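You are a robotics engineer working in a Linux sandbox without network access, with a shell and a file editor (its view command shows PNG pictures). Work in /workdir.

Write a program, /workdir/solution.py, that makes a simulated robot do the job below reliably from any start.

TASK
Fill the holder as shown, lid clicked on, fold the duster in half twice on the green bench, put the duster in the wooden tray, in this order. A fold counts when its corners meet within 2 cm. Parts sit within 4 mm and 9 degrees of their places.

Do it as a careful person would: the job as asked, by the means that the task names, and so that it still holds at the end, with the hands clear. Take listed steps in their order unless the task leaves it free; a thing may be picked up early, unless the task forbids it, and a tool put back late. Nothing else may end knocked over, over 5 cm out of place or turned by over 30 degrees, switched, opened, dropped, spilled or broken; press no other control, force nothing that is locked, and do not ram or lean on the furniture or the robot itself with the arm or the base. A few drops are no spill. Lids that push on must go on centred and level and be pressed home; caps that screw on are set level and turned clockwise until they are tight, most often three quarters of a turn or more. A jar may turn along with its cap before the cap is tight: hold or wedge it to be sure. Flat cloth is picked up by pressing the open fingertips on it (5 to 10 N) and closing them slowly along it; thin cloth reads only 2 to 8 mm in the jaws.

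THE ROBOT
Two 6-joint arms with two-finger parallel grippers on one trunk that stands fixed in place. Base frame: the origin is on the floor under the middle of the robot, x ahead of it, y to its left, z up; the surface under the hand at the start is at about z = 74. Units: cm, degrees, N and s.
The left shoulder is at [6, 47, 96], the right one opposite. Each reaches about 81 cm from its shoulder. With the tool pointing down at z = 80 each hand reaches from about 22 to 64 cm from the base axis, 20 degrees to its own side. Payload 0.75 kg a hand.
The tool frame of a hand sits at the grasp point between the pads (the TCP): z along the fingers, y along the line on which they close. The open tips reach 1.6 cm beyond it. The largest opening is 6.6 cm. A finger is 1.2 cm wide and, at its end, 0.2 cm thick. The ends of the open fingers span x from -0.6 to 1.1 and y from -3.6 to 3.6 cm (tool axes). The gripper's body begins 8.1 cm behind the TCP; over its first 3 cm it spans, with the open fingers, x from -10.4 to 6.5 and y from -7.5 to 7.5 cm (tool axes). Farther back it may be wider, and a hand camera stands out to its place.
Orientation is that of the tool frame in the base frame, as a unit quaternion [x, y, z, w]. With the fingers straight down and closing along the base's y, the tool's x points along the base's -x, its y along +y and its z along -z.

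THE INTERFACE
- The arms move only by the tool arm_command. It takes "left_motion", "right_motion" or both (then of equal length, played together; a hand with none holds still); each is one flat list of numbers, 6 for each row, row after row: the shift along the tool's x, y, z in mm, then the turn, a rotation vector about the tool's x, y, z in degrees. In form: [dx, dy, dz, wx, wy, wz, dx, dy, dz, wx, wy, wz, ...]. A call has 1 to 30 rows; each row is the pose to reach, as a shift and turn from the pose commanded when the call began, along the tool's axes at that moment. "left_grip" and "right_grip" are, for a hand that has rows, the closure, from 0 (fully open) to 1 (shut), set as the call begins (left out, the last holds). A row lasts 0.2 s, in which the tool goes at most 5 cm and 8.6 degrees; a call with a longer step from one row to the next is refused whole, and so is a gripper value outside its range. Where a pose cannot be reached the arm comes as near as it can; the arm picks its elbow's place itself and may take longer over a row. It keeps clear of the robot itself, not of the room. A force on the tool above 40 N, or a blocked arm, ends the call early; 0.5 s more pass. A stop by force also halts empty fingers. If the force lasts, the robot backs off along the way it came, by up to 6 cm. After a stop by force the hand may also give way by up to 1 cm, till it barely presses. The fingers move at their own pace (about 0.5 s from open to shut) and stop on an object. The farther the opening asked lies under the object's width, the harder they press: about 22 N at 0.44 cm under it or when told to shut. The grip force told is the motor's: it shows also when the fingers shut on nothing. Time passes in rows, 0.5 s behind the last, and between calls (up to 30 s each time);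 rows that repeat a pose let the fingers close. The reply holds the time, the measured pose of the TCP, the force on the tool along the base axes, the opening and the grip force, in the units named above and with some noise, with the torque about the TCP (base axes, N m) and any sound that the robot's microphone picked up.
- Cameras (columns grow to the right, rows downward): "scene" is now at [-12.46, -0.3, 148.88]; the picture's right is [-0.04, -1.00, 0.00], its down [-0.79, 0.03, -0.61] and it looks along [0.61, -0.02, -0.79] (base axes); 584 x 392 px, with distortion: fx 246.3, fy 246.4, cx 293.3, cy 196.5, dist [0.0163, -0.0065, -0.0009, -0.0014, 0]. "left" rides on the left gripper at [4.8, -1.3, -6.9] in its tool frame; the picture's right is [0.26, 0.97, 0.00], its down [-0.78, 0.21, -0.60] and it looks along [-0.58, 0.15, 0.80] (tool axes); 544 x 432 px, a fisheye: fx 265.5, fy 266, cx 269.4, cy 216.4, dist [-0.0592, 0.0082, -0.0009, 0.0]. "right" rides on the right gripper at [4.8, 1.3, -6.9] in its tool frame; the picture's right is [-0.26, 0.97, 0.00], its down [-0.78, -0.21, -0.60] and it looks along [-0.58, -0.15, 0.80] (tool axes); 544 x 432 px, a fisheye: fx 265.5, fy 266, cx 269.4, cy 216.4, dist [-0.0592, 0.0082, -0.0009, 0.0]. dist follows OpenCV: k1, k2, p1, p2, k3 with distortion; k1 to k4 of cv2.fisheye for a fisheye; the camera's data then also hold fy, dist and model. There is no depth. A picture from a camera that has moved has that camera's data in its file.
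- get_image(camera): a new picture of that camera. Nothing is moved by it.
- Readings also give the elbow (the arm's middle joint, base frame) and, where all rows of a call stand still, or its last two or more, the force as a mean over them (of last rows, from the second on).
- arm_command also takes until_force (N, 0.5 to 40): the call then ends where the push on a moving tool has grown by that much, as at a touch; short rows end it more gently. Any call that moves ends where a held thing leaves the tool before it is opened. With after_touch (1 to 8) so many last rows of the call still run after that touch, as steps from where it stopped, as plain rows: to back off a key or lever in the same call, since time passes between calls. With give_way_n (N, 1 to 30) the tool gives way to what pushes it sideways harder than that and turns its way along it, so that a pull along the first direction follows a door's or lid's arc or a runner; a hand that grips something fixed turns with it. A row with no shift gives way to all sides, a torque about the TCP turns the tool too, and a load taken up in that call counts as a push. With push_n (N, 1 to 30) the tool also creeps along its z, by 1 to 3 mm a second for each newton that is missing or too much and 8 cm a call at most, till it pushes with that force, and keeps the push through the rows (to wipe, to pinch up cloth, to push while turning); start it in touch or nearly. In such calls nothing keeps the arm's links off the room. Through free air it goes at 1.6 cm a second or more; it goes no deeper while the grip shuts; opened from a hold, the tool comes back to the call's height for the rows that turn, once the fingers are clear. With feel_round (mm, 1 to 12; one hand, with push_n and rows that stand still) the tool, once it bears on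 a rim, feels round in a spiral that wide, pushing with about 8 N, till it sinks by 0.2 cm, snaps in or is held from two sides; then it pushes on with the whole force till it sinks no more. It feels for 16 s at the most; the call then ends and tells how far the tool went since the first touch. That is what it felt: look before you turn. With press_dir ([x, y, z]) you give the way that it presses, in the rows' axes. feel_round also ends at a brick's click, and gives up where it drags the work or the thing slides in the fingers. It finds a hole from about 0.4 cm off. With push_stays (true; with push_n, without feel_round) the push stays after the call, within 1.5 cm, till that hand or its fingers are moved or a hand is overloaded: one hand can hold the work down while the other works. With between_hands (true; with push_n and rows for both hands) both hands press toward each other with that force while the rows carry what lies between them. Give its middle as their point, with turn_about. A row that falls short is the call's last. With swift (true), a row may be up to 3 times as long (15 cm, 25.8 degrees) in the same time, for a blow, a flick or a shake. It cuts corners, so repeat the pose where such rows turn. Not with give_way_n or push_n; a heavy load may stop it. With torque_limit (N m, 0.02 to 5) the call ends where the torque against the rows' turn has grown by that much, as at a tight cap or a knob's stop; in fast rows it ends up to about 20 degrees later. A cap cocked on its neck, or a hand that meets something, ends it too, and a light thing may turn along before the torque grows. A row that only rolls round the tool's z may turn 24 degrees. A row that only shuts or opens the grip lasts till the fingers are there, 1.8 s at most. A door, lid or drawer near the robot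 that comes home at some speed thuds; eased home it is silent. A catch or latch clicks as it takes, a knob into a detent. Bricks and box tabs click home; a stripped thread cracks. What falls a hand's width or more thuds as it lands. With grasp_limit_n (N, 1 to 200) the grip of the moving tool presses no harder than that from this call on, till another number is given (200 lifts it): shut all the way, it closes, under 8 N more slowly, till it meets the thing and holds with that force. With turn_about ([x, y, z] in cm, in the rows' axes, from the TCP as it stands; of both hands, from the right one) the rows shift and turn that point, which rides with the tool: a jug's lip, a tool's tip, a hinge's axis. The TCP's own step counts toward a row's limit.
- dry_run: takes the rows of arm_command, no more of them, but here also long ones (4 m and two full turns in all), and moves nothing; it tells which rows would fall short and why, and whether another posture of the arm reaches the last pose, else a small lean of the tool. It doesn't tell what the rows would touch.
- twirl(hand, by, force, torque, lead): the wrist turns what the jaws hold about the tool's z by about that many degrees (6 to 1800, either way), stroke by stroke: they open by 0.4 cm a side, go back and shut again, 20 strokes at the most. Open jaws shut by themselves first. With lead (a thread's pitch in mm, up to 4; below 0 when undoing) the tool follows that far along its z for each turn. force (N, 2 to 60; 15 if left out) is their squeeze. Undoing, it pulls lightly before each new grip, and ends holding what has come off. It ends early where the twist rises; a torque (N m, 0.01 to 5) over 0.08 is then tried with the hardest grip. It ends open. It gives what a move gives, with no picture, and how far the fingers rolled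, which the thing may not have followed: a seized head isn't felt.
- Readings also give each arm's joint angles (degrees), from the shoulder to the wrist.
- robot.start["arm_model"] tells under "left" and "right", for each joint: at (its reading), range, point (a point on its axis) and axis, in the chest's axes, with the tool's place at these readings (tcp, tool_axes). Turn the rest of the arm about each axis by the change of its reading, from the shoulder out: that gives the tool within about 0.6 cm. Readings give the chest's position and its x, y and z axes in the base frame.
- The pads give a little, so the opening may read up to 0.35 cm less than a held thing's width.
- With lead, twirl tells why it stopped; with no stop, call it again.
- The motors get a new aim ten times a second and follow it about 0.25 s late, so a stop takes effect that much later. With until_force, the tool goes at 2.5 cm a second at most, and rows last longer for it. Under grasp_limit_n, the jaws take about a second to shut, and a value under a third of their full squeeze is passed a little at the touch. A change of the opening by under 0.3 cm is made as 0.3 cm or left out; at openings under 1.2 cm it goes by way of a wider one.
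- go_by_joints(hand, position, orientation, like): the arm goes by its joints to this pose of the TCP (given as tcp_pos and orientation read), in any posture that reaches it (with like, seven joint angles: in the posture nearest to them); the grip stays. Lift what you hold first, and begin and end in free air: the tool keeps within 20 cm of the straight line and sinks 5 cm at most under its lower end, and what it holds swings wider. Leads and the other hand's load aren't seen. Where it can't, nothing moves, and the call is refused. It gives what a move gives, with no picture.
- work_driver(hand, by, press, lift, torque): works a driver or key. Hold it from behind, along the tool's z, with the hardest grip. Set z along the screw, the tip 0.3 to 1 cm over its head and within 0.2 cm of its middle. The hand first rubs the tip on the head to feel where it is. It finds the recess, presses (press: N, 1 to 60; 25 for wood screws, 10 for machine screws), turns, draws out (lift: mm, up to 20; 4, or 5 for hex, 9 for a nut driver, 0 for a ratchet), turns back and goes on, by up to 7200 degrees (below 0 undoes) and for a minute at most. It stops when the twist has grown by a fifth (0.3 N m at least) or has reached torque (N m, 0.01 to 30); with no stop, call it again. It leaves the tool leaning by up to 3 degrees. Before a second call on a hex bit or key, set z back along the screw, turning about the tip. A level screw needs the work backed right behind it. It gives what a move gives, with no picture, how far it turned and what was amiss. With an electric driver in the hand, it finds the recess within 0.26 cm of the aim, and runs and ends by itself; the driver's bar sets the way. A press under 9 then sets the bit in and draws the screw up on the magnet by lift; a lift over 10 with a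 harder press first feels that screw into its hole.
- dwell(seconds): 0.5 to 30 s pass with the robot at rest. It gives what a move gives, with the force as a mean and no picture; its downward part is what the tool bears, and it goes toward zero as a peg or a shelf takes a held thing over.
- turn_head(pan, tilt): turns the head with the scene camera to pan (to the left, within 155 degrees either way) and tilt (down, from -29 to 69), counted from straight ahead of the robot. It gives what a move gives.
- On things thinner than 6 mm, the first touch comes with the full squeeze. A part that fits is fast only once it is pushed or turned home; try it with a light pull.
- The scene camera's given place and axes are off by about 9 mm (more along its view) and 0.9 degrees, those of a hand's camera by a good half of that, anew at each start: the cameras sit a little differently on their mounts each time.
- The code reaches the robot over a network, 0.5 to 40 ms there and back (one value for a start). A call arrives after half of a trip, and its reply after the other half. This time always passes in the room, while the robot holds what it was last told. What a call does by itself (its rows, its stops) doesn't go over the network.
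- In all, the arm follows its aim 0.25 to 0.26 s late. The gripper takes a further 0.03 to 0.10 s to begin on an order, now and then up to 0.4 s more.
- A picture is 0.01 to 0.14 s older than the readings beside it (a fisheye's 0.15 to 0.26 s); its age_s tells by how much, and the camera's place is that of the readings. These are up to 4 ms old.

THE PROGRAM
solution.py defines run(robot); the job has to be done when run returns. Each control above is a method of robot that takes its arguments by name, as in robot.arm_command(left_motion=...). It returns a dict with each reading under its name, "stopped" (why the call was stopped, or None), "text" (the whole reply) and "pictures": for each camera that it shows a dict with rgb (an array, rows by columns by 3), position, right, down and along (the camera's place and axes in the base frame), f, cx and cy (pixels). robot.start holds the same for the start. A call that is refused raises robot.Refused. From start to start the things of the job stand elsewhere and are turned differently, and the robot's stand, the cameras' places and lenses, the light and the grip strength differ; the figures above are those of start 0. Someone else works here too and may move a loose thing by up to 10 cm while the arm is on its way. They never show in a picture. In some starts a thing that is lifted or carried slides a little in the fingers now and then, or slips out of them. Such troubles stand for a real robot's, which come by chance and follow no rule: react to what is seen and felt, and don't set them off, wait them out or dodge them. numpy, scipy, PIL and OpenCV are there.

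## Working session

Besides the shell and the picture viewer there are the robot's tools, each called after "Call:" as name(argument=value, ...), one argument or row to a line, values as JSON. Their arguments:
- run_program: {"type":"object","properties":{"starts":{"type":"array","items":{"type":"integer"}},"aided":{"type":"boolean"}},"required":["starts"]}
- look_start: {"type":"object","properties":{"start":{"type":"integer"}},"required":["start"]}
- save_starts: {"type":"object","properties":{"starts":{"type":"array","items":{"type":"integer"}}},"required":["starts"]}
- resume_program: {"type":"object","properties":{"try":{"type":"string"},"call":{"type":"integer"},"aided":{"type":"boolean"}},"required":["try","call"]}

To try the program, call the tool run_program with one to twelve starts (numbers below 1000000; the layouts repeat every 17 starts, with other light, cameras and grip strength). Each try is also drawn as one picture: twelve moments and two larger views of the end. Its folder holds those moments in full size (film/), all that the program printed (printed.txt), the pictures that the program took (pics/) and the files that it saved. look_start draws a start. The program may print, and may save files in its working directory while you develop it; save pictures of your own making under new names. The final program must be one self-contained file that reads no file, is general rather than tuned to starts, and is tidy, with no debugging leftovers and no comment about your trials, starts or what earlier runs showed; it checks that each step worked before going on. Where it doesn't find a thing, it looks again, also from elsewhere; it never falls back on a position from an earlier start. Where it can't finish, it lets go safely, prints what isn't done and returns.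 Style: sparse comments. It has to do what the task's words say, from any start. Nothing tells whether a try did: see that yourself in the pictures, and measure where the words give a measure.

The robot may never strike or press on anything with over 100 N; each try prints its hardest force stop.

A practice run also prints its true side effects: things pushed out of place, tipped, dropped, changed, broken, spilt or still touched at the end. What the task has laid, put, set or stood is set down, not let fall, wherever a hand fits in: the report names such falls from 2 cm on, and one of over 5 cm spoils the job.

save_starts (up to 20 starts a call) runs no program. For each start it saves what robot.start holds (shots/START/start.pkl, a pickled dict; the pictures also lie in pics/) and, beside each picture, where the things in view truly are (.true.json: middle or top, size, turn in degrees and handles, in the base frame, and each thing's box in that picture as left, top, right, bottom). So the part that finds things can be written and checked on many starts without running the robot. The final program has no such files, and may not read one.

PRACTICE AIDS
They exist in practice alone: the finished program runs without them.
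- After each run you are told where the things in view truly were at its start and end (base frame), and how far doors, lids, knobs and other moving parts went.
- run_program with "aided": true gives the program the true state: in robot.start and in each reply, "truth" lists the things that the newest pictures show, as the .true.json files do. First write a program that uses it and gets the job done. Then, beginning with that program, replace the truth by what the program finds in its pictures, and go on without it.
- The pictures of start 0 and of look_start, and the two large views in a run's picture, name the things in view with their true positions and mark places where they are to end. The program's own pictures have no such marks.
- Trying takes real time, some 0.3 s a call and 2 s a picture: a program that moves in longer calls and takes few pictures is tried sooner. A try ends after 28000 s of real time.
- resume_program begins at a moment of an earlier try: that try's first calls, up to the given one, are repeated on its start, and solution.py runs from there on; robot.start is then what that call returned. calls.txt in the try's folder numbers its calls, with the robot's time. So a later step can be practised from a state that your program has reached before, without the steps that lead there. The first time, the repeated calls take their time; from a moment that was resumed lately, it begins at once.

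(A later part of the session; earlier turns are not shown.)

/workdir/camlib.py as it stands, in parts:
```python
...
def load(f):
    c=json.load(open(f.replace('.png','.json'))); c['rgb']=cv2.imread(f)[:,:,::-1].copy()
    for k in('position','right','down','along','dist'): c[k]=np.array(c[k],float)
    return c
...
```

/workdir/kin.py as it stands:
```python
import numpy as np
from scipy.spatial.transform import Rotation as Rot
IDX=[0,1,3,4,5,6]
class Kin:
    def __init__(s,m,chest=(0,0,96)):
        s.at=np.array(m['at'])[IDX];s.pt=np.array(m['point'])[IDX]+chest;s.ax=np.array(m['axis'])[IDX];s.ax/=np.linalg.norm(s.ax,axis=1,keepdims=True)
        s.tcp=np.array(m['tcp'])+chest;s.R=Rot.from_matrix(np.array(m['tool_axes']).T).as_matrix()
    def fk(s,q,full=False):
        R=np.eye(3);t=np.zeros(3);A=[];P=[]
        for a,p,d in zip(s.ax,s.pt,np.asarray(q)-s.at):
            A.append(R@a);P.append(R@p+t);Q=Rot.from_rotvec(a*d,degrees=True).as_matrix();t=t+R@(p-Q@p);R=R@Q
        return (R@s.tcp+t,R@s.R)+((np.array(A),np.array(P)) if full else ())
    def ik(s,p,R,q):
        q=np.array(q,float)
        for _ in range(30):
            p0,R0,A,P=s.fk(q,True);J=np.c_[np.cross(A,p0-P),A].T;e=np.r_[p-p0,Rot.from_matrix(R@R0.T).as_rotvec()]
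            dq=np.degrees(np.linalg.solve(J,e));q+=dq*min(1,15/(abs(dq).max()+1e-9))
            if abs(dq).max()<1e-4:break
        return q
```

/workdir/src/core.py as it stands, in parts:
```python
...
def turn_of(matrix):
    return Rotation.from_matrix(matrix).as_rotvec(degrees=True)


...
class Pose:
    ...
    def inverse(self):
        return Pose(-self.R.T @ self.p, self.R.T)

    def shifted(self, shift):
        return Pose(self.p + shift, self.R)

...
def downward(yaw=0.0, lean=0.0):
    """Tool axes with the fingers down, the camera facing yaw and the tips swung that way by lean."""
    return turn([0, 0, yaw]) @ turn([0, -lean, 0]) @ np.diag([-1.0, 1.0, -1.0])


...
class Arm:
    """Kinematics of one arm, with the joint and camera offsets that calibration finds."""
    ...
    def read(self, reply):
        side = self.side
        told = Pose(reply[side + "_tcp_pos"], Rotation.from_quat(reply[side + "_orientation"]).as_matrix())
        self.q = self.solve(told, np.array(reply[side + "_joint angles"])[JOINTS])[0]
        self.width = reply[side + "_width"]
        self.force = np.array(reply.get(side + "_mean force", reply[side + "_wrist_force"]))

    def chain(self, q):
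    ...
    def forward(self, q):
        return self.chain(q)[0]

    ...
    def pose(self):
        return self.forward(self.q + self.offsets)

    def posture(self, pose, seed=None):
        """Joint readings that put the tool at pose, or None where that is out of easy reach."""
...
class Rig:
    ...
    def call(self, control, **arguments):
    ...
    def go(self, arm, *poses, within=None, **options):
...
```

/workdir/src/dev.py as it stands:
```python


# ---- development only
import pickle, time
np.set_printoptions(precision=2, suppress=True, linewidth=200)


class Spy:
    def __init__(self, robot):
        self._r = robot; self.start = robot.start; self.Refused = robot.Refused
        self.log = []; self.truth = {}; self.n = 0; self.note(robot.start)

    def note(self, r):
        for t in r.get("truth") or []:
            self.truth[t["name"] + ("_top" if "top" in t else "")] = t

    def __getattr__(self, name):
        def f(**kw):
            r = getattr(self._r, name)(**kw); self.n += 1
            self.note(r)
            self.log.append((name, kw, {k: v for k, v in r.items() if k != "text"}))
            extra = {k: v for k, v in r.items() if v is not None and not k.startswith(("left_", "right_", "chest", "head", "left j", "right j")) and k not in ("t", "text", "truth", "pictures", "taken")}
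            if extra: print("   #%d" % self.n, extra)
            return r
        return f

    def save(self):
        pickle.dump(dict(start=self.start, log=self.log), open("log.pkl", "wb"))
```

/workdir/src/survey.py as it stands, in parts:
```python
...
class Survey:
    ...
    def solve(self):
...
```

View /workdir/pics/a.png

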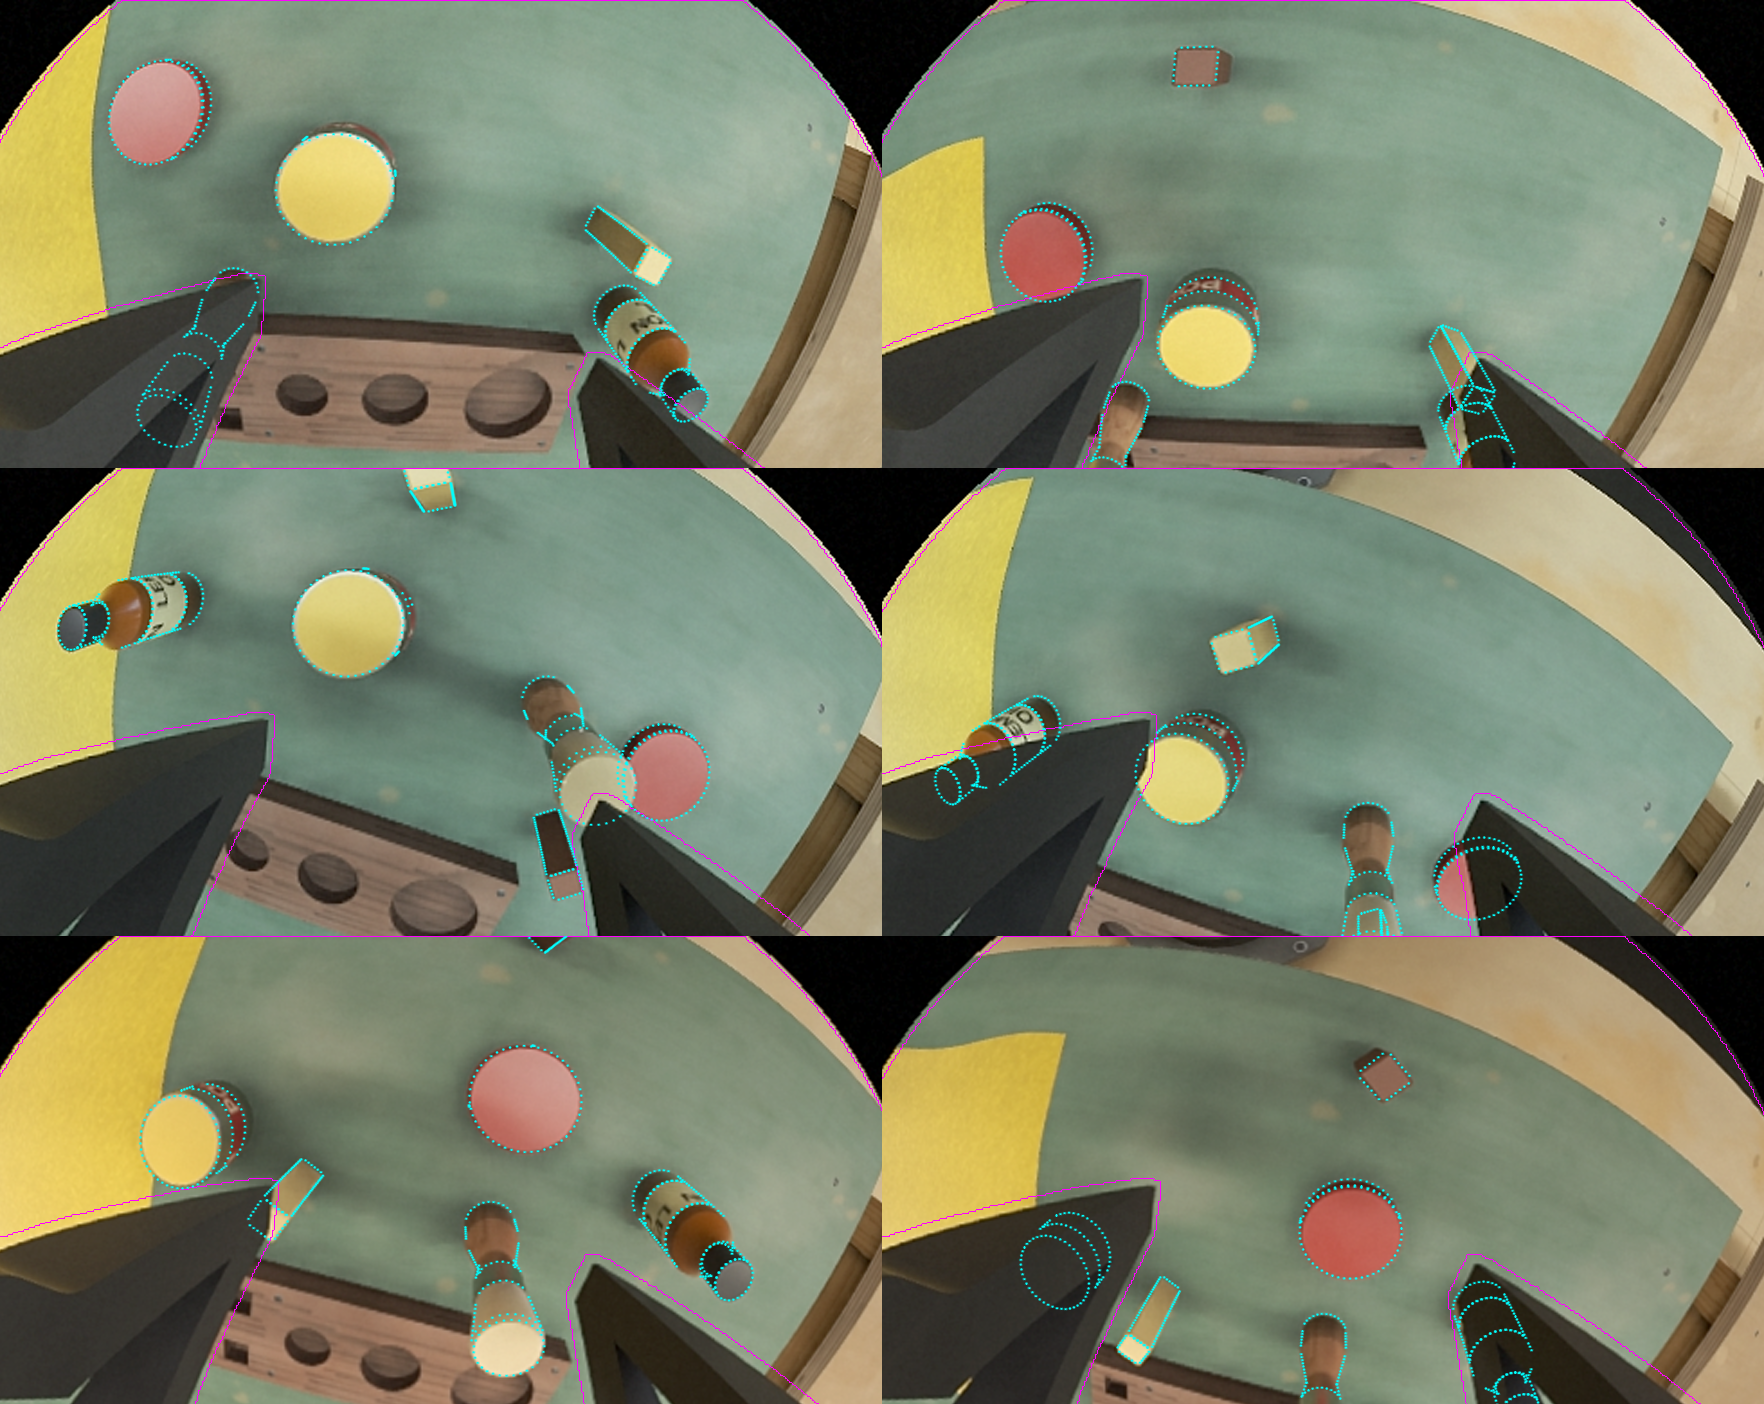

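```bash
cd /workdir; cat fric.py | head -30; cat > t7.py <<'E'
from lib import *
np.set_printoptions(precision=3)
for s in (0,9,14):
    d=f'runs/004_start{s}';L=pickle.load(open(d+'/log.pkl','rb'));st=L['start'];arm=Arm(st,'left')
    X=[];Y=[];Q=[];M=[]
    for h,p,R,r in L['log']:
        if h!='left':continue
        arm.read(r);c=arm.solve(Pose(p,R),arm.q)[0];pose,ax,pt=arm.chain(arm.q)
        tau=np.cross(ax,(pose.p-pt)/100)@arm.force+ax@r['left_wrist_torque']
        X.append(tau);Y.append(c-arm.q);Q.append(arm.q);M.append('left_mean force' in r)
    X,Y,Q,M=map(np.array,(X,Y,Q,M));print(s,len(X),M.sum())
    for j in range(6):
        A=np.c_[X[M,j],np.ones(M.sum())];k=np.linalg.lstsq(A,Y[M,j],rcond=None)[0]
        dq=np.diff(Q[:,j]);y=Y[1:,j]
        print('  j',j,'k',k,'res',np.std(A@k-Y[M,j]).round(3),'sd',Y[M,j].std().round(3),' fwd',np.percentile(y[dq>.3],[10,50,90]),'back',np.percentile(y[dq<-.3],[10,50,90]))
E
python t7.py
```

```text
import pickle
from kin import *
np.set_printoptions(precision=2,suppress=True,linewidth=200)
for s in(0,9,14):
    L=pickle.load(open(f'runs/004_start{s}/log.pkl','rb'));K=Kin(L['start']['arm_model']['left'])
    G=[l for l in L['log'] if l[0]=='left']
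    Q=np.array([K.ik(np.array(l[3]['left_tcp_pos']),Rot.from_quat(l[3]['left_orientation']).as_matrix(),np.array(l[3]['left_joint angles'])[IDX]) for l in G])
    Qc=np.array([K.ik(l[1],l[2],q) for l,q in zip(G,Q)])
    dq=np.diff(Q,axis=0);e=(Qc-Q)[1:]
    print(s)
    for nm,sl in(('big',slice(0,28)),('small',slice(38,87))):
      for j in range(6):
        a=e[sl,j][dq[sl,j]>.15];b=e[sl,j][dq[sl,j]<-.15]
        if len(a) and len(b):print(nm,j,'up %.2f+-%.2f  down %.2f+-%.2f'%(np.median(a),a.std(),np.median(b),b.std()),len(a),len(b))
    if s==9:
        for i in range(30,56): print(dq[i],e[i],np.array(G[i+1][3]['left_tcp_pos'])-G[i+1][1],G[i+1][3].get('left_mean force'),G[i+1][3]['left_width'])
0 92 65
  j 0 k [-9.252  5.477] res 5.562 sd 5.641  fwd [0.065 7.503 8.2  ] back [-0.238  7.268  8.072]
  j 1 k [5.508 2.298] res 4.549 sd 4.684  fwd [-0.071  2.698  4.342] back [-1.568  1.986  3.248]
  j 2 k [-1.612 -6.103] res 6.983 sd 7.075  fwd [-8.146 -6.613  0.879] back [-9.333 -7.425  0.   ]
  j 3 k [26.831 -3.562] res 9.721 sd 9.81  fwd [-45.788  -1.753   3.403] back [-7.521  0.009  1.888]
  j 4 k [0.878 6.788] res 6.217 sd 6.232  fwd [-0.307  9.693 10.632] back [-0.369  9.715 10.315]
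  j 5 k [-25.018  15.42 ] res 16.762 sd 16.781  fwd [ 0.376 18.328 22.574] back [-0.387 21.531 23.531]
9 92 66
  j 0 k [-0.213  1.229] res 1.13 sd 1.131  fwd [0.122 2.16  2.433] back [-0.251  1.681  1.921]
  j 1 k [-0.079  0.629] res 1.037 sd 1.037  fwd [0.117 1.304 1.759] back [-0.998  0.058  0.534]
  j 2 k [-0.62  -1.021] res 1.047 sd 1.14  fwd [-1.226 -0.914  0.446] back [-2.36  -1.958  0.066]
  j 3 k [ 0.63  -0.153] res 0.736 sd 0.737  fwd [-1.86  -0.051  0.174] back [-1.405  0.003  0.546]
  j 4 k [0.126 0.446] res 0.459 sd 0.462  fwd [-0.125  0.644  0.981] back [-0.032  0.463  0.832]
  j 5 k [-6.311  1.328] res 1.428 sd 1.442  fwd [0.299 1.893 2.524] back [-0.34   1.581  1.917]
14 92 66
  j 0 k [0.864 1.763] res 1.583 sd 1.586  fwd [0.126 3.074 3.273] back [-0.271  2.503  2.706]
  j 1 k [-0.044  0.916] res 1.386 sd 1.386  fwd [0.006 1.829 2.164] back [-1.302  0.691  1.087]
  j 2 k [-0.934 -1.451] res 1.587 sd 1.703  fwd [-2.029 -1.82   0.624] back [-3.253 -2.797  0.021]
  j 3 k [ 0.265 -0.437] res 0.745 sd 0.745  fwd [-3.675 -0.27   0.516] back [-1.803 -0.418  0.151]
  j 4 k [0.196 0.469] res 0.684 sd 0.69  fwd [-0.386  0.949  1.137] back [-0.379  0.742  0.956]
  j 5 k [-6.552  2.046] res 1.929 sd 1.944  fwd [0.376 2.518 3.677] back [-0.413  2.66   2.943]
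```

```bash
cd /workdir; cat > src/t_mot.py <<'E'


def run(robot):
    spy = Spy(robot); rig = Rig(spy); arm = rig.left; rng = np.random.default_rng(0)
    cmd = [arm.q.copy()]; rec = []
    def send(aims, tag, **kw):
        base = arm.forward(cmd[0]).inverse()
        rows = [float(v) for a in aims for s in [base @ arm.forward(a)] for v in np.r_[10 * s.p, turn_of(s.R)]]
        r = rig.call("arm_command", left_motion=rows, **kw); cmd[0] = np.array(aims[-1])
        rec.append((tag, np.array(aims), arm.q.copy(), arm.force.copy(), np.array(r["left_wrist_torque"]), r["t"], r["stopped"]))
        return r
    def big(p, yaw=90):
        q = arm.posture(Pose(p, downward(yaw))); n = int(np.abs(q - cmd[0]).max() / 4) + 2
        send([cmd[0] + (q - cmd[0]) * (i + 1) / n for i in range(n)] + [q] * 2, "big"); return q
    q = big([48, 30, 93])
    for d in list(np.arange(0.1, 1.55, .1)) + list(np.arange(1.4, -1.55, -.1)) + list(np.arange(-1.4, 0.05, .1)):
        send([q + d] * 3, "ramp")
    for k in range(4):
        rig.call("dwell", seconds=[1, 2, 5, 10][k]); rec.append(("dwell", np.array([cmd[0]]), arm.q.copy(), arm.force.copy(), np.zeros(3), 0, None))
    for k in range(60):
        send([arm.q + rng.uniform(-1.6, 1.6, 6) * [.5, 1, 1, .4, .5, .7] + [0, -.25, 0, 0, -.1, 0]] * 3, "rand")
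    for k in range(6):
        q = big([48 + 3 * k - 8, 30 - 3 * k + 6, 94])
        for dz in (1, 2, 2.5, 3, 5):
            a = arm.posture(arm.forward(q).shifted([0, 0, -dz]))
            send([(a + cmd[0]) / 2, a, a, a], "down")
    pickle.dump(dict(start=robot.start, rec=rec), open("mot.pkl", "wb"))
E
cd src; cat core.py vision.py survey.py dev.py t_mot.py > ../solution.py
```

```text
(no output)
```

Call:
run_program(
  starts=[0,9],
)

```text
start 0: the program ran to its end; ended at 215 s after 161 calls; force stops 0; side effects: none; picture: runs/007_start0/film.png
truly, at the start (base frame, cm): polish tin middle [42.6, 28.0, 76.1], turned -127.0 degrees; lemon oil bottle middle [49.0, 45.1, 78.7], turned 162.0 degrees; round wax brush middle [49.6, 22.2, 79.6], turned -173.0 degrees; pale filler stick middle [43.6, 42.2, 77.1], turned 76.0 degrees; dark filler stick middle [29.1, 27.3, 77.1], turned -91.0 degrees; red lid middle [39.0, 18.1, 74.6], turned 103.0 degrees; duster middle [49.1, -3.8, 74.0], its own corners [[31.6, 14.1, 74.1], [31.5, -20.2, 74.1], [65.7, -21.0, 74.1], [65.8, 13.4, 74.1]], 100% lying open; green bench top [65.0, -3.0, 74.0], turned -90.0 degrees; wooden tray top [45.5, -36.4, 74.5], turned -105.0 degrees; wooden tray middle [45.5, -36.4, 75.5], turned -105.0 degrees; leaflet middle [80.7, 25.6, 87.3], turned -107.0 degrees
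truly, at the end (base frame, cm): polish tin middle [42.6, 28.0, 76.1], turned -127.0 degrees; lemon oil bottle middle [49.0, 45.1, 78.7], turned 162.0 degrees; round wax brush middle [49.6, 22.2, 79.6], turned -173.0 degrees; pale filler stick middle [43.6, 42.2, 77.1], turned 76.0 degrees; dark filler stick middle [29.1, 27.3, 77.1], turned -91.0 degrees; red lid middle [39.0, 18.1, 74.6], turned 103.0 degrees; duster middle [49.1, -3.8, 74.0], its own corners [[31.6, 14.1, 74.1], [31.5, -20.2, 74.1], [65.7, -21.0, 74.1], [65.8, 13.4, 74.1]], 100% lying open; green bench top [65.0, -3.0, 74.0], turned -90.0 degrees; wooden tray top [45.5, -36.4, 74.5], turned -105.0 degrees; leaflet middle [80.7, 25.6, 87.3], turned -107.0 degrees; wooden tray middle [45.5, -36.4, 75.5], turned -105.0 degrees

start 9: the program ran to its end; ended at 212 s after 161 calls; force stops 0; side effects: none; picture: runs/007_start9/film.png
truly, at the start (base frame, cm): polish tin middle [40.1, 29.4, 76.1], turned 36.0 degrees; lemon oil bottle middle [41.5, 17.8, 78.7], turned 180.0 degrees; round wax brush middle [41.0, 39.8, 79.6], turned -85.0 degrees; pale filler stick middle [32.5, 30.5, 77.1], turned -55.0 degrees; dark filler stick middle [47.7, 43.1, 77.1], turned 42.0 degrees; red lid middle [41.7, 47.8, 74.6], turned 80.0 degrees; duster middle [44.3, -3.4, 74.0], its own corners [[25.5, 13.2, 74.1], [28.0, -21.1, 74.1], [62.2, -19.3, 74.1], [59.7, 15.0, 74.1]], 100% lying open; green bench top [65.0, -3.0, 74.0], turned -90.0 degrees; wooden tray top [55.9, -44.2, 74.5], turned -75.0 degrees
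truly, at the end (base frame, cm): polish tin middle [40.1, 29.4, 76.1], turned 36.0 degrees; lemon oil bottle middle [41.5, 17.8, 78.7], turned 180.0 degrees; round wax brush middle [41.0, 39.8, 79.6], turned -85.0 degrees; pale filler stick middle [32.5, 30.5, 77.1], turned -55.0 degrees; dark filler stick middle [47.7, 43.1, 77.1], turned 42.0 degrees; red lid middle [41.7, 47.8, 74.6], turned 80.0 degrees; duster middle [44.3, -3.4, 74.0], its own corners [[25.5, 13.2, 74.1], [28.0, -21.1, 74.1], [62.2, -19.3, 74.1], [59.7, 15.0, 74.1]], 100% lying open; green bench top [65.0, -3.0, 74.0], turned -90.0 degrees; wooden tray top [55.9, -44.2, 74.5], turned -75.0 degrees; leaflet middle [91.5, 30.8, 87.3], turned -98.0 degrees
```

```bash
cd /workdir; cat > t8.py <<'E'
from lib import *
np.set_printoptions(precision=2)
for s in (0,9):
    L=pickle.load(open(f'runs/007_start{s}/mot.pkl','rb'));arm=Arm(L['start'],'left');R=L['rec'];q0=R[0][1][-1]
    print(s,q0)
    for i,(tag,aims,q,F,T,t,st) in enumerate(R):
        pose,ax,pt=arm.chain(q);tau=np.cross(ax,(pose.p-pt)/100)@F+ax@T
        if s==0 and tag in('ramp','dwell','big') and i<66: print(tag,'%.1f'%(aims[-1]-q0)[0],q-q0,'lag',aims[-1]-q,'tau',tau)
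        if i>124 and s==9: print(tag,'dq',q-R[i-1][2],'lag',aims[-1]-q,'err',pose.p-arm.forward(aims[-1]).p,'F',F)
E
python t8.py
```

```text
0 [ 22.03  21.62  85.26   0.05  73.1  111.99]
big 0.0 [ 0.29 -0.6   0.58  0.06  0.17 -0.54] lag [-0.29  0.6  -0.58 -0.06 -0.17  0.54] tau [ 0.11  0.09  0.78  0.02  0.56 -0.08]
ramp 0.1 [ 0.27 -0.41  0.57  0.13  0.14 -0.09] lag [-0.17  0.51 -0.47 -0.03 -0.04  0.19] tau [ 0.01  0.14  0.81 -0.02  0.51 -0.05]
ramp 0.2 [ 0.31 -0.31  0.55  0.13  0.06 -0.05] lag [-0.11  0.51 -0.35  0.07  0.14  0.25] tau [ 0.04  0.01  0.53  0.01  0.4  -0.03]
ramp 0.3 [ 0.29 -0.3   0.55  0.41  0.29  0.  ] lag [ 0.01  0.6  -0.25 -0.11  0.01  0.3 ] tau [ 0.14  0.02  0.37  0.03  0.22 -0.03]
ramp 0.4 [ 0.24 -0.19  0.44  0.57  0.23 -0.09] lag [ 0.16  0.59 -0.04 -0.17  0.17  0.49] tau [-0.11 -0.3  -0.3  -0.09 -0.08 -0.03]
ramp 0.5 [0.29 0.13 0.62 0.47 0.55 0.47] lag [ 0.21  0.37 -0.12  0.03 -0.05  0.03] tau [ 0.06 -0.03  0.37 -0.02  0.28 -0.04]
ramp 0.6 [0.42 0.16 0.74 0.52 0.3  0.59] lag [ 0.18  0.44 -0.14  0.08  0.3   0.01] tau [-0.05 -0.23 -0.3  -0.05 -0.1  -0.01]
ramp 0.7 [0.47 0.09 1.15 0.74 0.04 0.65] lag [ 0.23  0.61 -0.45 -0.04  0.66  0.05] tau [-0.22 -0.25 -0.33 -0.12 -0.12 -0.03]
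ramp 0.8 [0.62 0.19 1.05 0.77 0.29 0.87] lag [ 0.18  0.61 -0.25  0.03  0.51 -0.07] tau [-0.12 -0.41 -0.42 -0.08 -0.11 -0.06]
ramp 0.9 [0.81 0.36 1.12 0.84 0.82 0.97] lag [ 0.09  0.54 -0.22  0.06  0.08 -0.07] tau [-0.16 -0.26  0.09 -0.13  0.19 -0.03]
ramp 1.0 [0.84 0.33 1.2  0.99 0.71 1.03] lag [ 0.16  0.67 -0.2   0.01  0.29 -0.03] tau [-0.26 -0.08  0.15 -0.14  0.13 -0.02]
ramp 1.1 [0.96 0.82 1.14 1.08 1.3  1.04] lag [ 0.14  0.28 -0.04  0.02 -0.2   0.06] tau [-0.18  0.03  0.25 -0.13  0.18 -0.02]
ramp 1.2 [1.23 0.82 1.21 1.07 0.97 1.23] lag [-0.03  0.38 -0.01  0.13  0.23 -0.03] tau [-0.11 -0.08  0.01 -0.09  0.06 -0.05]
ramp 1.3 [1.25 1.   1.09 1.3  1.   1.27] lag [0.05 0.3  0.21 0.   0.3  0.03] tau [ 0.08 -0.13 -0.03  0.03  0.06 -0.01]
ramp 1.4 [1.25 1.24 1.15 1.32 1.57 1.26] lag [ 0.15  0.16  0.25  0.08 -0.17  0.14] tau [-0.08 -0.02  0.22 -0.03  0.16 -0.02]
ramp 1.5 [1.27 1.29 1.25 1.59 1.4  1.2 ] lag [ 0.23  0.21  0.25 -0.09  0.1   0.3 ] tau [ 0.03 -0.06  0.06 -0.02  0.07 -0.02]
ramp 1.4 [1.29 1.32 1.21 1.55 1.51 1.23] lag [ 0.11  0.08  0.19 -0.15 -0.11  0.17] tau [ 0.12 -0.15  0.02  0.06  0.1  -0.01]
ramp 1.3 [1.24 1.33 1.22 1.57 1.14 1.17] lag [ 0.06 -0.03  0.08 -0.27  0.16  0.13] tau [-0.08 -0.01 -0.08 -0.05 -0.04  0.  ]
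ramp 1.2 [1.26 1.37 1.16 1.54 1.51 1.21] lag [-0.06 -0.17  0.04 -0.34 -0.31 -0.01] tau [-0.02  0.32  0.54  0.04  0.28  0.07]
ramp 1.1 [1.26 1.34 1.2  1.44 0.84 1.23] lag [-0.16 -0.24 -0.1  -0.34  0.26 -0.13] tau [ 0.04  0.02 -0.2   0.11 -0.17  0.05]
ramp 1.0 [1.11 1.37 1.07 1.3  1.27 1.29] lag [-0.11 -0.37 -0.07 -0.3  -0.27 -0.29] tau [0.08 0.28 0.61 0.07 0.29 0.02]
ramp 0.9 [1.09 1.41 0.97 1.11 1.13 1.16] lag [-0.19 -0.51 -0.07 -0.21 -0.23 -0.26] tau [ 0.13  0.17  0.2   0.07  0.08 -0.  ]
ramp 0.8 [1.01 1.4  0.78 1.11 1.33 1.17] lag [-0.21 -0.6   0.02 -0.31 -0.53 -0.37] tau [0.13 0.44 0.6  0.12 0.19 0.06]
ramp 0.7 [0.84 1.37 0.81 0.9  0.88 1.06] lag [-0.14 -0.67 -0.11 -0.2  -0.18 -0.36] tau [ 0.09  0.24  0.02  0.11 -0.07  0.05]
ramp 0.6 [0.82 1.26 0.8  0.59 0.51 0.8 ] lag [-0.22 -0.66 -0.2   0.01  0.09 -0.2 ] tau [ 0.12  0.23  0.07  0.11 -0.06  0.03]
ramp 0.5 [0.78 1.31 0.67 0.6  0.85 0.77] lag [-0.28 -0.81 -0.17 -0.1  -0.35 -0.27] tau [0.2  0.4  0.35 0.09 0.02 0.03]
ramp 0.4 [0.62 1.31 0.62 0.47 0.6  0.64] lag [-0.22 -0.91 -0.22 -0.07 -0.2  -0.24] tau [-0.09  0.32 -0.13 -0.05 -0.25  0.01]
ramp 0.3 [0.43 1.2  0.72 0.55 0.41 0.42] lag [-0.13 -0.9  -0.42 -0.25 -0.11 -0.12] tau [ 0.13  0.42  0.04  0.06 -0.16  0.05]
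ramp 0.2 [0.41 1.04 0.57 0.35 0.26 0.47] lag [-0.21 -0.84 -0.37 -0.15 -0.06 -0.27] tau [-0.02  0.35 -0.18 -0.02 -0.29  0.02]
ramp 0.1 [0.28 1.02 0.39 0.35 0.47 0.34] lag [-0.18 -0.92 -0.29 -0.25 -0.37 -0.24] tau [0.07 0.61 0.5  0.06 0.08 0.07]
ramp 0.0 [0.08 0.88 0.35 0.47 0.07 0.11] lag [-0.08 -0.88 -0.35 -0.47 -0.07 -0.11] tau [ 0.08  0.42 -0.12  0.09 -0.28  0.05]
ramp -0.1 [0.11 0.81 0.36 0.36 0.08 0.32] lag [-0.21 -0.91 -0.46 -0.46 -0.18 -0.42] tau [-0.06  0.56  0.36  0.05 -0.02  0.06]
ramp -0.2 [ 0.01  0.77  0.29 -0.04 -0.08 -0.14] lag [-0.21 -0.97 -0.49 -0.16 -0.12 -0.06] tau [ 0.01  0.45  0.2   0.05 -0.05  0.05]
ramp -0.3 [-0.09  0.59  0.11 -0.13 -0.13 -0.21] lag [-0.21 -0.89 -0.41 -0.17 -0.17 -0.09] tau [ 0.06  0.33  0.13  0.06 -0.06  0.03]
ramp -0.4 [-0.21  0.59 -0.29 -0.03  0.06 -0.36] lag [-0.19 -0.99 -0.11 -0.37 -0.46 -0.04] tau [-0.11  0.59  0.41  0.02 -0.    0.06]
ramp -0.5 [-0.24  0.4  -0.24 -0.49 -0.24 -0.42] lag [-0.26 -0.9  -0.26 -0.01 -0.26 -0.08] tau [-0.03  0.4  -0.08  0.   -0.23  0.01]
ramp -0.6 [-0.25  0.49 -0.6  -0.49  0.03 -0.44] lag [-0.35 -1.09 -0.   -0.11 -0.63 -0.16] tau [0.06 0.44 0.32 0.04 0.04 0.05]
ramp -0.7 [-0.59  0.12 -0.42 -0.43 -0.76 -0.63] lag [-0.11 -0.82 -0.28 -0.27  0.06 -0.07] tau [ 0.21  0.25 -0.24  0.1  -0.3   0.03]
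ramp -0.8 [-0.59  0.11 -0.51 -0.7  -0.65 -0.71] lag [-0.21 -0.91 -0.29 -0.1  -0.15 -0.09] tau [ 0.01  0.47  0.09  0.07 -0.15  0.02]
ramp -0.9 [-0.61  0.12 -0.84 -0.7  -0.33 -0.57] lag [-0.29 -1.02 -0.06 -0.2  -0.57 -0.33] tau [-0.    0.61  0.53  0.01  0.08  0.04]
ramp -1.0 [-0.75  0.03 -0.81 -0.68 -0.88 -0.71] lag [-0.25 -1.03 -0.19 -0.32 -0.12 -0.29] tau [-0.06  0.56  0.16 -0.   -0.14  0.02]
ramp -1.1 [-0.9  -0.28 -0.88 -1.02 -1.16 -0.93] lag [-0.2  -0.82 -0.22 -0.08  0.06 -0.17] tau [ 0.02  0.46 -0.13  0.04 -0.3   0.  ]
ramp -1.2 [-0.95 -0.31 -1.23 -1.02 -0.78 -0.98] lag [-0.25 -0.89  0.03 -0.18 -0.42 -0.22] tau [0.09 0.44 0.42 0.08 0.11 0.04]
ramp -1.3 [-1.03 -0.27 -1.36 -1.13 -0.73 -0.87] lag [-0.27 -1.03  0.06 -0.17 -0.57 -0.43] tau [0.16 0.53 0.38 0.12 0.01 0.03]
ramp -1.4 [-1.29 -0.52 -1.37 -1.06 -1.45 -1.07] lag [-0.11 -0.88 -0.03 -0.34  0.05 -0.33] tau [ 0.17  0.2  -0.43  0.05 -0.39  0.02]
ramp -1.5 [-1.43 -0.56 -1.37 -1.09 -1.31 -1.28] lag [-0.07 -0.94 -0.13 -0.41 -0.19 -0.22] tau [-0.    0.47  0.16  0.02 -0.1   0.05]
ramp -1.4 [-1.4  -0.51 -1.5  -1.16 -1.38 -1.31] lag [-0.   -0.89  0.1  -0.24 -0.02 -0.09] tau [ 0.    0.18 -0.37 -0.01 -0.35 -0.02]
ramp -1.3 [-1.41 -0.58 -1.41 -1.08 -0.99 -1.27] lag [ 0.11 -0.72  0.11 -0.22 -0.31 -0.03] tau [ 0.14  0.27  0.25  0.02  0.06 -0.02]
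ramp -1.2 [-1.41 -0.59 -1.41 -1.1  -1.24 -1.26] lag [ 0.21 -0.61  0.21 -0.1   0.04  0.06] tau [-0.03  0.01 -0.38 -0.04 -0.31  0.02]
ramp -1.1 [-1.41 -0.6  -1.41 -0.97 -0.67 -1.22] lag [ 0.31 -0.5   0.31 -0.13 -0.43  0.12] tau [ 0.04  0.24  0.34 -0.04  0.13 -0.07]
ramp -1.0 [-1.32 -0.59 -1.46 -0.98 -0.88 -1.2 ] lag [ 0.32 -0.41  0.46 -0.02 -0.12  0.2 ] tau [-0.12 -0.06 -0.18 -0.11 -0.08 -0.04]
ramp -0.9 [-1.06 -0.57 -1.43 -0.93 -0.78 -0.96] lag [ 0.16 -0.33  0.53  0.03 -0.12  0.06] tau [ 0.07  0.   -0.05 -0.02 -0.03 -0.05]
ramp -0.8 [-1.09 -0.58 -1.26 -0.71 -0.84 -1.06] lag [ 0.29 -0.22  0.46 -0.09  0.04  0.26] tau [-0.04 -0.24 -0.64 -0.06 -0.37 -0.01]
ramp -0.7 [-1.04 -0.57 -1.2  -0.48 -0.57 -1.06] lag [ 0.34 -0.13  0.5  -0.22 -0.13  0.36] tau [-0.13 -0.24 -0.25 -0.06 -0.06 -0.03]
ramp -0.6 [-0.77 -0.63 -0.94 -0.42 -0.36 -0.81] lag [ 0.17  0.03  0.34 -0.18 -0.24  0.21] tau [-0.21 -0.08  0.   -0.07  0.06  0.02]
ramp -0.5 [-0.72 -0.57 -0.88 -0.48 -0.63 -0.74] lag [ 0.22  0.07  0.38 -0.02  0.13  0.24] tau [-0.05 -0.48 -0.6  -0.1  -0.22 -0.04]
ramp -0.4 [-0.57 -0.55 -0.85 -0.41 -0.27 -0.54] lag [ 0.17  0.15  0.45  0.01 -0.13  0.14] tau [-0.14 -0.27 -0.14 -0.1  -0.01 -0.05]
ramp -0.3 [-0.47 -0.56 -0.73 -0.42 -0.38 -0.43] lag [0.17 0.26 0.43 0.12 0.08 0.13] tau [-0.18 -0.41 -0.45 -0.03 -0.11 -0.03]
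ramp -0.2 [-0.53 -0.48 -0.61  0.15 -0.1  -0.57] lag [ 0.33  0.28  0.41 -0.35 -0.1   0.37] tau [-0.03 -0.36 -0.2  -0.02  0.01 -0.02]
ramp -0.1 [-0.32 -0.44 -0.43  0.05 -0.1  -0.5 ] lag [ 0.22  0.34  0.33 -0.15  0.    0.4 ] tau [-0.14 -0.37 -0.32 -0.06 -0.04 -0.03]
ramp 0.0 [-0.26 -0.12 -0.23 -0.02  0.09 -0.41] lag [ 0.26  0.12  0.23  0.02 -0.09  0.41] tau [-0.11 -0.29  0.02 -0.09  0.18 -0.02]
dwell 0.0 [-0.23 -0.09 -0.23 -0.02  0.07 -0.39] lag [ 0.23  0.09  0.23  0.02 -0.07  0.39] tau [ 0.   -0.09 -0.07  0.   -0.01 -0.  ]
dwell 0.0 [-0.24 -0.01 -0.31  0.05  0.21 -0.41] lag [ 0.24  0.01  0.31 -0.05 -0.21  0.41] tau [-0.09 -0.23 -0.11 -0.04  0.03  0.  ]
dwell 0.0 [-0.23  0.   -0.23  0.05  0.12 -0.41] lag [ 0.23 -0.    0.23 -0.05 -0.12  0.41] tau [-0.02 -0.19 -0.08 -0.01  0.03  0.  ]
dwell 0.0 [-0.17  0.04 -0.14  0.16  0.04 -0.38] lag [ 0.17 -0.04  0.14 -0.16 -0.04  0.38] tau [ 0.01 -0.12 -0.    0.01  0.06  0.  ]
9 [ 21.99  21.64  85.25   0.05  73.11 111.94]
big dq [ -7.32 -23.99  17.39   0.86   3.2   -4.82] lag [-0.63 -0.5   0.19  0.17  0.26 -0.78] err [ 0.06 -0.38 -0.22] F [ 2.13 -1.02 -0.09]
down dq [-0.17 -0.02  1.   -0.   -1.5  -0.25] lag [-0.47  0.27  0.29  0.17 -0.1  -0.54] err [ 0.06 -0.27  0.31] F [ 0.78 -0.7   0.49]
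down dq [-0.32  0.52  1.01  0.29 -2.04 -0.45] lag [-0.14  0.57  0.33 -0.12  0.08 -0.09] err [ 0.2  -0.2   0.51] F [ 0.4  -0.76  1.29]
down dq [ 0.03  0.58  0.42  0.   -1.    0.03] lag [-0.18  0.41  0.41 -0.12  0.15 -0.12] err [ 0.26 -0.24  0.45] F [-0.17 -0.62  0.95]
down dq [-0.01  0.25  0.65  0.   -0.9  -0.01] lag [-0.17  0.6   0.24 -0.12  0.13 -0.11] err [ 0.18 -0.21  0.49] F [ 0.13 -0.45  1.06]
down dq [-0.06  2.13  1.65  0.01 -3.78 -0.07] lag [-0.11  0.39  0.37 -0.13  0.22 -0.04] err [ 0.3  -0.21  0.41] F [ 0.42 -0.04  0.92]
big dq [  2.16   2.16 -12.78   0.08  11.43   2.16] lag [ 0.53  0.56 -0.77 -0.21  0.36  0.61] err [-0.14  0.37  0.01] F [-2.23  1.33 -0.15]
down dq [ 0.1   0.84  0.02 -0.02 -1.64  0.11] lag [ 0.43  0.39  0.3  -0.19  0.24  0.5 ] err [0.33 0.13 0.42] F [0.27 0.45 1.01]
down dq [ 0.08  0.53  0.97  0.   -1.51  0.07] lag [ 0.35  0.59  0.36 -0.19 -0.02  0.43] err [0.28 0.09 0.58] F [0.17 0.15 0.95]
down dq [-0.02  0.5   0.51  0.   -1.01 -0.02] lag [ 0.37  0.47  0.34 -0.19  0.12  0.45] err [0.32 0.09 0.49] F [0.54 0.01 1.32]
down dq [ 0.01  0.47  0.41  0.06 -0.73 -0.02] lag [ 0.36  0.4   0.41 -0.26 -0.03  0.47] err [0.3  0.07 0.47] F [0.16 0.1  1.1 ]
down dq [ 0.04  1.81  1.62 -0.06 -3.58  0.05] lag [ 0.33  0.31  0.53 -0.2   0.09  0.42] err [0.42 0.02 0.46] F [ 0.16 -0.07  0.9 ]
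big dq [  2.24   2.71 -13.6   -0.    11.65   2.29] lag [ 0.39  0.67 -0.89 -0.2   0.39  0.45] err [-0.18  0.32  0.06] F [-2.18  1.24 -0.32]
down dq [ 0.08  0.78 -0.05 -0.1  -1.39  0.11] lag [ 0.3   0.48  0.27 -0.1   0.08  0.33] err [0.25 0.11 0.5 ] F [0.23 0.35 0.82]
down dq [ 0.05  0.72  0.96  0.05 -1.79  0.03] lag [ 0.26  0.4   0.35 -0.14  0.18  0.31] err [0.31 0.03 0.48] F [0.91 0.04 1.15]
down dq [ 0.02  0.33  0.45  0.02 -0.52  0.01] lag [ 0.24  0.41  0.4  -0.17 -0.13  0.3 ] err [0.23 0.04 0.51] F [0.2  0.18 0.64]
down dq [ 0.02  0.25  0.38 -0.07 -0.77  0.04] lag [ 0.22  0.52  0.5  -0.1  -0.19  0.26] err [0.28 0.03 0.64] F [0.56 0.15 0.99]
down dq [-0.02  1.69  1.63  0.12 -3.28 -0.08] lag [ 0.25  0.35  0.63 -0.22 -0.2   0.34] err [ 0.35 -0.02  0.57] F [ 0.5  -0.28  1.09]
big dq [  1.84   4.14 -15.78  -0.18  12.32   1.94] lag [ 0.32  0.31 -0.3  -0.04  0.1   0.33] err [0.02 0.27 0.1 ] F [-3.06  1.56 -0.55]
down dq [-0.01  0.63  0.15  0.03 -1.5  -0.02] lag [ 0.33  0.16  0.74 -0.07 -0.07  0.35] err [0.41 0.09 0.51] F [0.23 0.21 1.21]
down dq [ 0.11  0.25  1.52 -0.   -1.77  0.11] lag [ 0.22  0.44  0.33 -0.07  0.06  0.24] err [0.26 0.06 0.53] F [ 0.31 -0.15  1.12]
down dq [ 0.01  0.34  0.43  0.   -0.77  0.01] lag [ 0.22  0.38  0.42 -0.07  0.03  0.24] err [0.29 0.04 0.53] F [-0.13 -0.13  1.  ]
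down dq [ 0.03  0.2   0.73  0.   -0.93  0.03] lag [ 0.19  0.48  0.2  -0.07  0.15  0.21] err [0.23 0.04 0.5 ] F [0.74 0.11 0.62]
down dq [-0.02  1.47  1.7   0.07 -3.02 -0.05] lag [ 0.21  0.32  0.35 -0.14  0.01  0.26] err [0.26 0.02 0.44] F [ 0.75 -0.4   0.87]
big dq [  1.51   5.61 -18.61   0.    13.61   1.55] lag [ 0.32  0.43 -0.66 -0.15  0.3   0.34] err [-0.03  0.28  0.04] F [-3.05  1.63 -0.08]
down dq [ 0.05  0.48  0.17 -0.03 -1.27  0.06] lag [ 0.27  0.26  0.55 -0.11 -0.12  0.28] err [0.27 0.09 0.52] F [ 0.63 -0.39  1.15]
down dq [-0.04  0.47  1.15  0.   -1.62 -0.04] lag [ 0.31  0.17  0.67 -0.11 -0.15  0.33] err [0.33 0.1  0.5 ] F [ 0.3  -0.08  0.73]
down dq [ 0.02  0.15  0.63  0.   -0.78  0.02] lag [ 0.29  0.23  0.64 -0.11 -0.18  0.31] err [0.31 0.09 0.54] F [ 0.55 -0.19  0.78]
down dq [ 0.07  0.27  0.68 -0.15 -0.87  0.09] lag [ 0.22  0.19  0.54  0.03 -0.11  0.21] err [0.29 0.09 0.45] F [ 0.59 -0.03  0.73]
down dq [-0.05  1.08  2.14  0.11 -3.18 -0.08] lag [ 0.27  0.16  0.48 -0.08 -0.06  0.29] err [0.3  0.09 0.39] F [ 0.08 -0.09  0.48]
big dq [  1.29   9.2  -25.47  -0.    16.99   1.33] lag [ 0.36  0.15 -0.32 -0.08  0.02  0.36] err [ 0.07  0.33 -0.02] F [-4.25  2.22 -0.61]
down dq [ 0.04 -0.02  0.83 -0.09 -1.69  0.04] lag [ 0.32  0.1   0.88  0.01 -0.26  0.32] err [0.34 0.18 0.56] F [ 0.78 -0.26  0.87]
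down dq [-0.02  0.33  1.58  0.08 -1.77 -0.02] lag [ 0.34 -0.18  1.11 -0.06 -0.35  0.34] err [0.38 0.15 0.41] F [ 0.78 -0.04  1.08]
down dq [ 0.    0.02  1.04  0.   -1.06  0.  ] lag [ 0.34 -0.13  0.91 -0.06 -0.2   0.34] err [0.37 0.15 0.35] F [ 0.88 -0.19  0.79]
down dq [ 0.01 -0.02  0.94 -0.   -0.92  0.01] lag [ 0.32 -0.02  0.77 -0.06 -0.16  0.33] err [0.34 0.15 0.38] F [ 1.09 -0.72  0.81]
down dq [-0.01  0.69  2.05  0.04 -2.85 -0.02] lag [ 0.34 -0.16  1.53 -0.1  -0.67  0.35] err [0.46 0.09 0.64] F [ 0.31 -0.05  1.09]
```

```bash
cd /workdir; cat > src/t_mot.py <<'E'


def run(robot):
    spy = Spy(robot); rig = Rig(spy); arm = rig.left; rng = np.random.default_rng(0)
    rig.go(arm, Pose([48, 30, 93], downward(90))); p0 = arm.pose
    def show(tag, r):
        print(tag, r["t"], (arm.pose.p - p0.p) * 10, turn_of(arm.pose.R @ p0.R.T), r["left_joint angles"], r["left_wrist_force"])
    for k in range(6): show("zero3", rig.call("arm_command", left_motion=[0.0] * 18))
    for k in range(4): show("dwell", rig.call("dwell", seconds=0.5))
    for k in range(4): show("zero1", rig.call("arm_command", left_motion=[0.0] * 6))
    for k in range(16): show("x+.5", rig.call("arm_command", left_motion=[0, 0.5, 0, 0, 0, 0.0] * 3))
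    for k in range(3): show("dwell", rig.call("dwell", seconds=0.5))
    for k in range(16): show("z+1", rig.call("arm_command", left_motion=[0, 0, 1.0, 0, 0, 0.0] * 3))
    for k in range(3): show("dwell", rig.call("dwell", seconds=0.5))
    for k in range(12): show("y+.5", rig.call("arm_command", left_motion=[0.5, 0, 0, 0, 0, 0.0] * 3))
    for k in range(3): show("dwell", rig.call("dwell", seconds=3))
    print(rig.call("dwell", seconds=0.5)["text"])
E
cd src; cat core.py vision.py survey.py dev.py t_mot.py > ../solution.py
```

```text
(no output)
```

Call:
run_program(
  starts=[0],
)

```text
start 0: the program ran to its end; ended at 86 s after 69 calls; force stops 0; side effects: none; picture: runs/008_start0/film.png
truly, at the start (base frame, cm): polish tin middle [42.6, 28.0, 76.1], turned -127.0 degrees; lemon oil bottle middle [49.0, 45.1, 78.7], turned 162.0 degrees; round wax brush middle [49.6, 22.2, 79.6], turned -173.0 degrees; pale filler stick middle [43.6, 42.2, 77.1], turned 76.0 degrees; dark filler stick middle [29.1, 27.3, 77.1], turned -91.0 degrees; red lid middle [39.0, 18.1, 74.6], turned 103.0 degrees; duster middle [49.1, -3.8, 74.0], its own corners [[31.6, 14.1, 74.1], [31.5, -20.2, 74.1], [65.7, -21.0, 74.1], [65.8, 13.4, 74.1]], 100% lying open; green bench top [65.0, -3.0, 74.0], turned -90.0 degrees; wooden tray top [45.5, -36.4, 74.5], turned -105.0 degrees; wooden tray middle [45.5, -36.4, 75.5], turned -105.0 degrees; leaflet middle [80.7, 25.6, 87.3], turned -107.0 degrees
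truly, at the end (base frame, cm): polish tin middle [42.6, 28.0, 76.1], turned -127.0 degrees; lemon oil bottle middle [49.0, 45.1, 78.7], turned 162.0 degrees; round wax brush middle [49.6, 22.2, 79.6], turned -173.0 degrees; pale filler stick middle [43.6, 42.2, 77.1], turned 76.0 degrees; dark filler stick middle [29.1, 27.3, 77.1], turned -91.0 degrees; red lid middle [39.0, 18.1, 74.6], turned 103.0 degrees; duster middle [49.1, -3.8, 74.0], its own corners [[31.6, 14.1, 74.1], [31.5, -20.2, 74.1], [65.7, -21.0, 74.1], [65.8, 13.4, 74.1]], 100% lying open; green bench top [65.0, -3.0, 74.0], turned -90.0 degrees; wooden tray top [45.5, -36.4, 74.5], turned -105.0 degrees; leaflet middle [80.7, 25.6, 87.3], turned -107.0 degrees; wooden tray middle [45.5, -36.4, 75.5], turned -105.0 degrees
 21.0, 0.0, 88.7, 0.1, 69.9, 112.3] [0.8, 0.0, 1.6]
y+.5 62.0 [ -5.2   0.3 -10.1] [-0.32 -0.65  0.24] [22.3, 21.0, 0.0, 88.7, 0.1, 69.9, 112.3] [-1.1, 1.1, 0.2]
y+.5 63.2 [ -5.3   0.3 -10.2] [-0.32 -0.65  0.24] [22.3, 21.0, 0.0, 88.7, 0.1, 69.9, 112.4] [0.5, -0.2, 1.4]
y+.5 64.3 [ -5.3  -0.1 -10.6] [-0.24 -0.57  0.24] [22.3, 21.1, 0.0, 88.7, 0.1, 69.9, 112.4] [0.8, 0.7, 0.4]
y+.5 65.4 [ -5.4  -0.1 -10.7] [-0.24 -0.57  0.24] [22.3, 21.1, 0.0, 88.8, 0.1, 69.9, 112.4] [-0.2, 0.9, 0.3]
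y+.5 66.6 [ -5.9  -0.6 -11.5] [-0.24 -0.41  0.24] [22.4, 21.2, 0.0, 88.7, 0.1, 69.9, 112.4] [-1.4, 1.1, -0.6]
y+.5 67.7 [ -5.5  -1.2 -11.8] [-0.24 -0.57  0.24] [22.4, 21.2, 0.0, 88.7, 0.1, 69.8, 112.5] [0.3, 0.8, 1.0]
y+.5 68.8 [ -5.9  -1.3 -12.1] [-0.24 -0.41  0.24] [22.5, 21.3, 0.0, 88.7, 0.1, 69.9, 112.5] [-2.2, 1.2, -0.8]
y+.5 70.0 [ -5.8  -1.5 -12. ] [-0.24 -0.41  0.24] [22.5, 21.3, 0.0, 88.7, 0.1, 69.9, 112.5] [-2.6, 1.1, -0.7]
y+.5 71.1 [ -6.2  -3.  -11.9] [-0.24 -0.41  0.24] [22.7, 21.3, 0.0, 88.7, 0.1, 69.9, 112.7] [-1.1, 1.5, 0.1]
y+.5 72.2 [ -6.1  -3.1 -11.9] [-0.24 -0.41  0.24] [22.7, 21.3, 0.0, 88.6, 0.1, 69.9, 112.7] [-1.4, 1.0, 0.1]
y+.5 73.4 [ -6.6  -3.9 -12. ] [-0.24 -0.41  0.24] [22.8, 21.3, 0.0, 88.6, 0.1, 69.9, 112.8] [-3.1, 0.8, -0.6]
y+.5 74.5 [ -6.5  -4.1 -12. ] [-0.24 -0.41  0.24] [22.8, 21.4, 0.0, 88.6, 0.1, 69.9, 112.9] [-1.9, 1.4, -0.1]
dwell 78.0 [ -6.3  -4.4 -11.9] [-0.24 -0.41  0.24] [22.9, 21.4, 0.0, 88.5, 0.1, 69.9, 112.9] [-1.0, 0.7, -0.2]
dwell 81.6 [ -6.1  -4.7 -11.9] [-0.24 -0.41  0.24] [22.9, 21.4, 0.0, 88.4, 0.1, 69.9, 112.9] [-1.0, 1.2, 0.4]
dwell 85.1 [ -6.  -5. -12.] [-0.24 -0.57  0.24] [22.9, 21.5, 0.0, 88.4, 0.1, 69.9, 112.9] [-0.3, 1.7, 0.5]
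t: 86.1
left_tcp_pos: [47.27, 29.54, 91.56]
left_orientation: [0.708, -0.707, 0.002, -0.001]
left_wrist_force: [-1.5, 1.4, 0.4]
left_mean force: [-1.38, 0.71, 0.16]
left_wrist_torque: [0.04, 0.02, -0.05]
left_width: 6.6
left_gripper_force: 0.1
left_joint angles: [22.9, 21.5, 0.0, 88.4, 0.1, 69.9, 112.9]
left_elbow: [21.21, 40.61, 121.69]
right_tcp_pos: [33.85, -9.58, 99.27]
right_orientation: [-0.002, 1.0, -0.008, -0.005]
right_wrist_force: [-0.7, -1.2, -0.7]
right_mean force: [0.26, 0.09, -0.08]
right_wrist_torque: [-0.05, -0.01, 0.01]
right_width: 6.6
right_gripper_force: 0.1
right_joint angles: [53.3, 22.8, 0.0, 71.2, 0.0, 87.1, 53.1]
right_elbow: [16.2, -33.3, 121.29]
chest position: [-0.0, 0.01, 96.0]
chest axes: [[1.0, 0.0, 0.0], [0.0, 1.0, 0.0], [0.0, 0.0, 1.0]]
head pan, tilt: [-2.1, 52.5]
```

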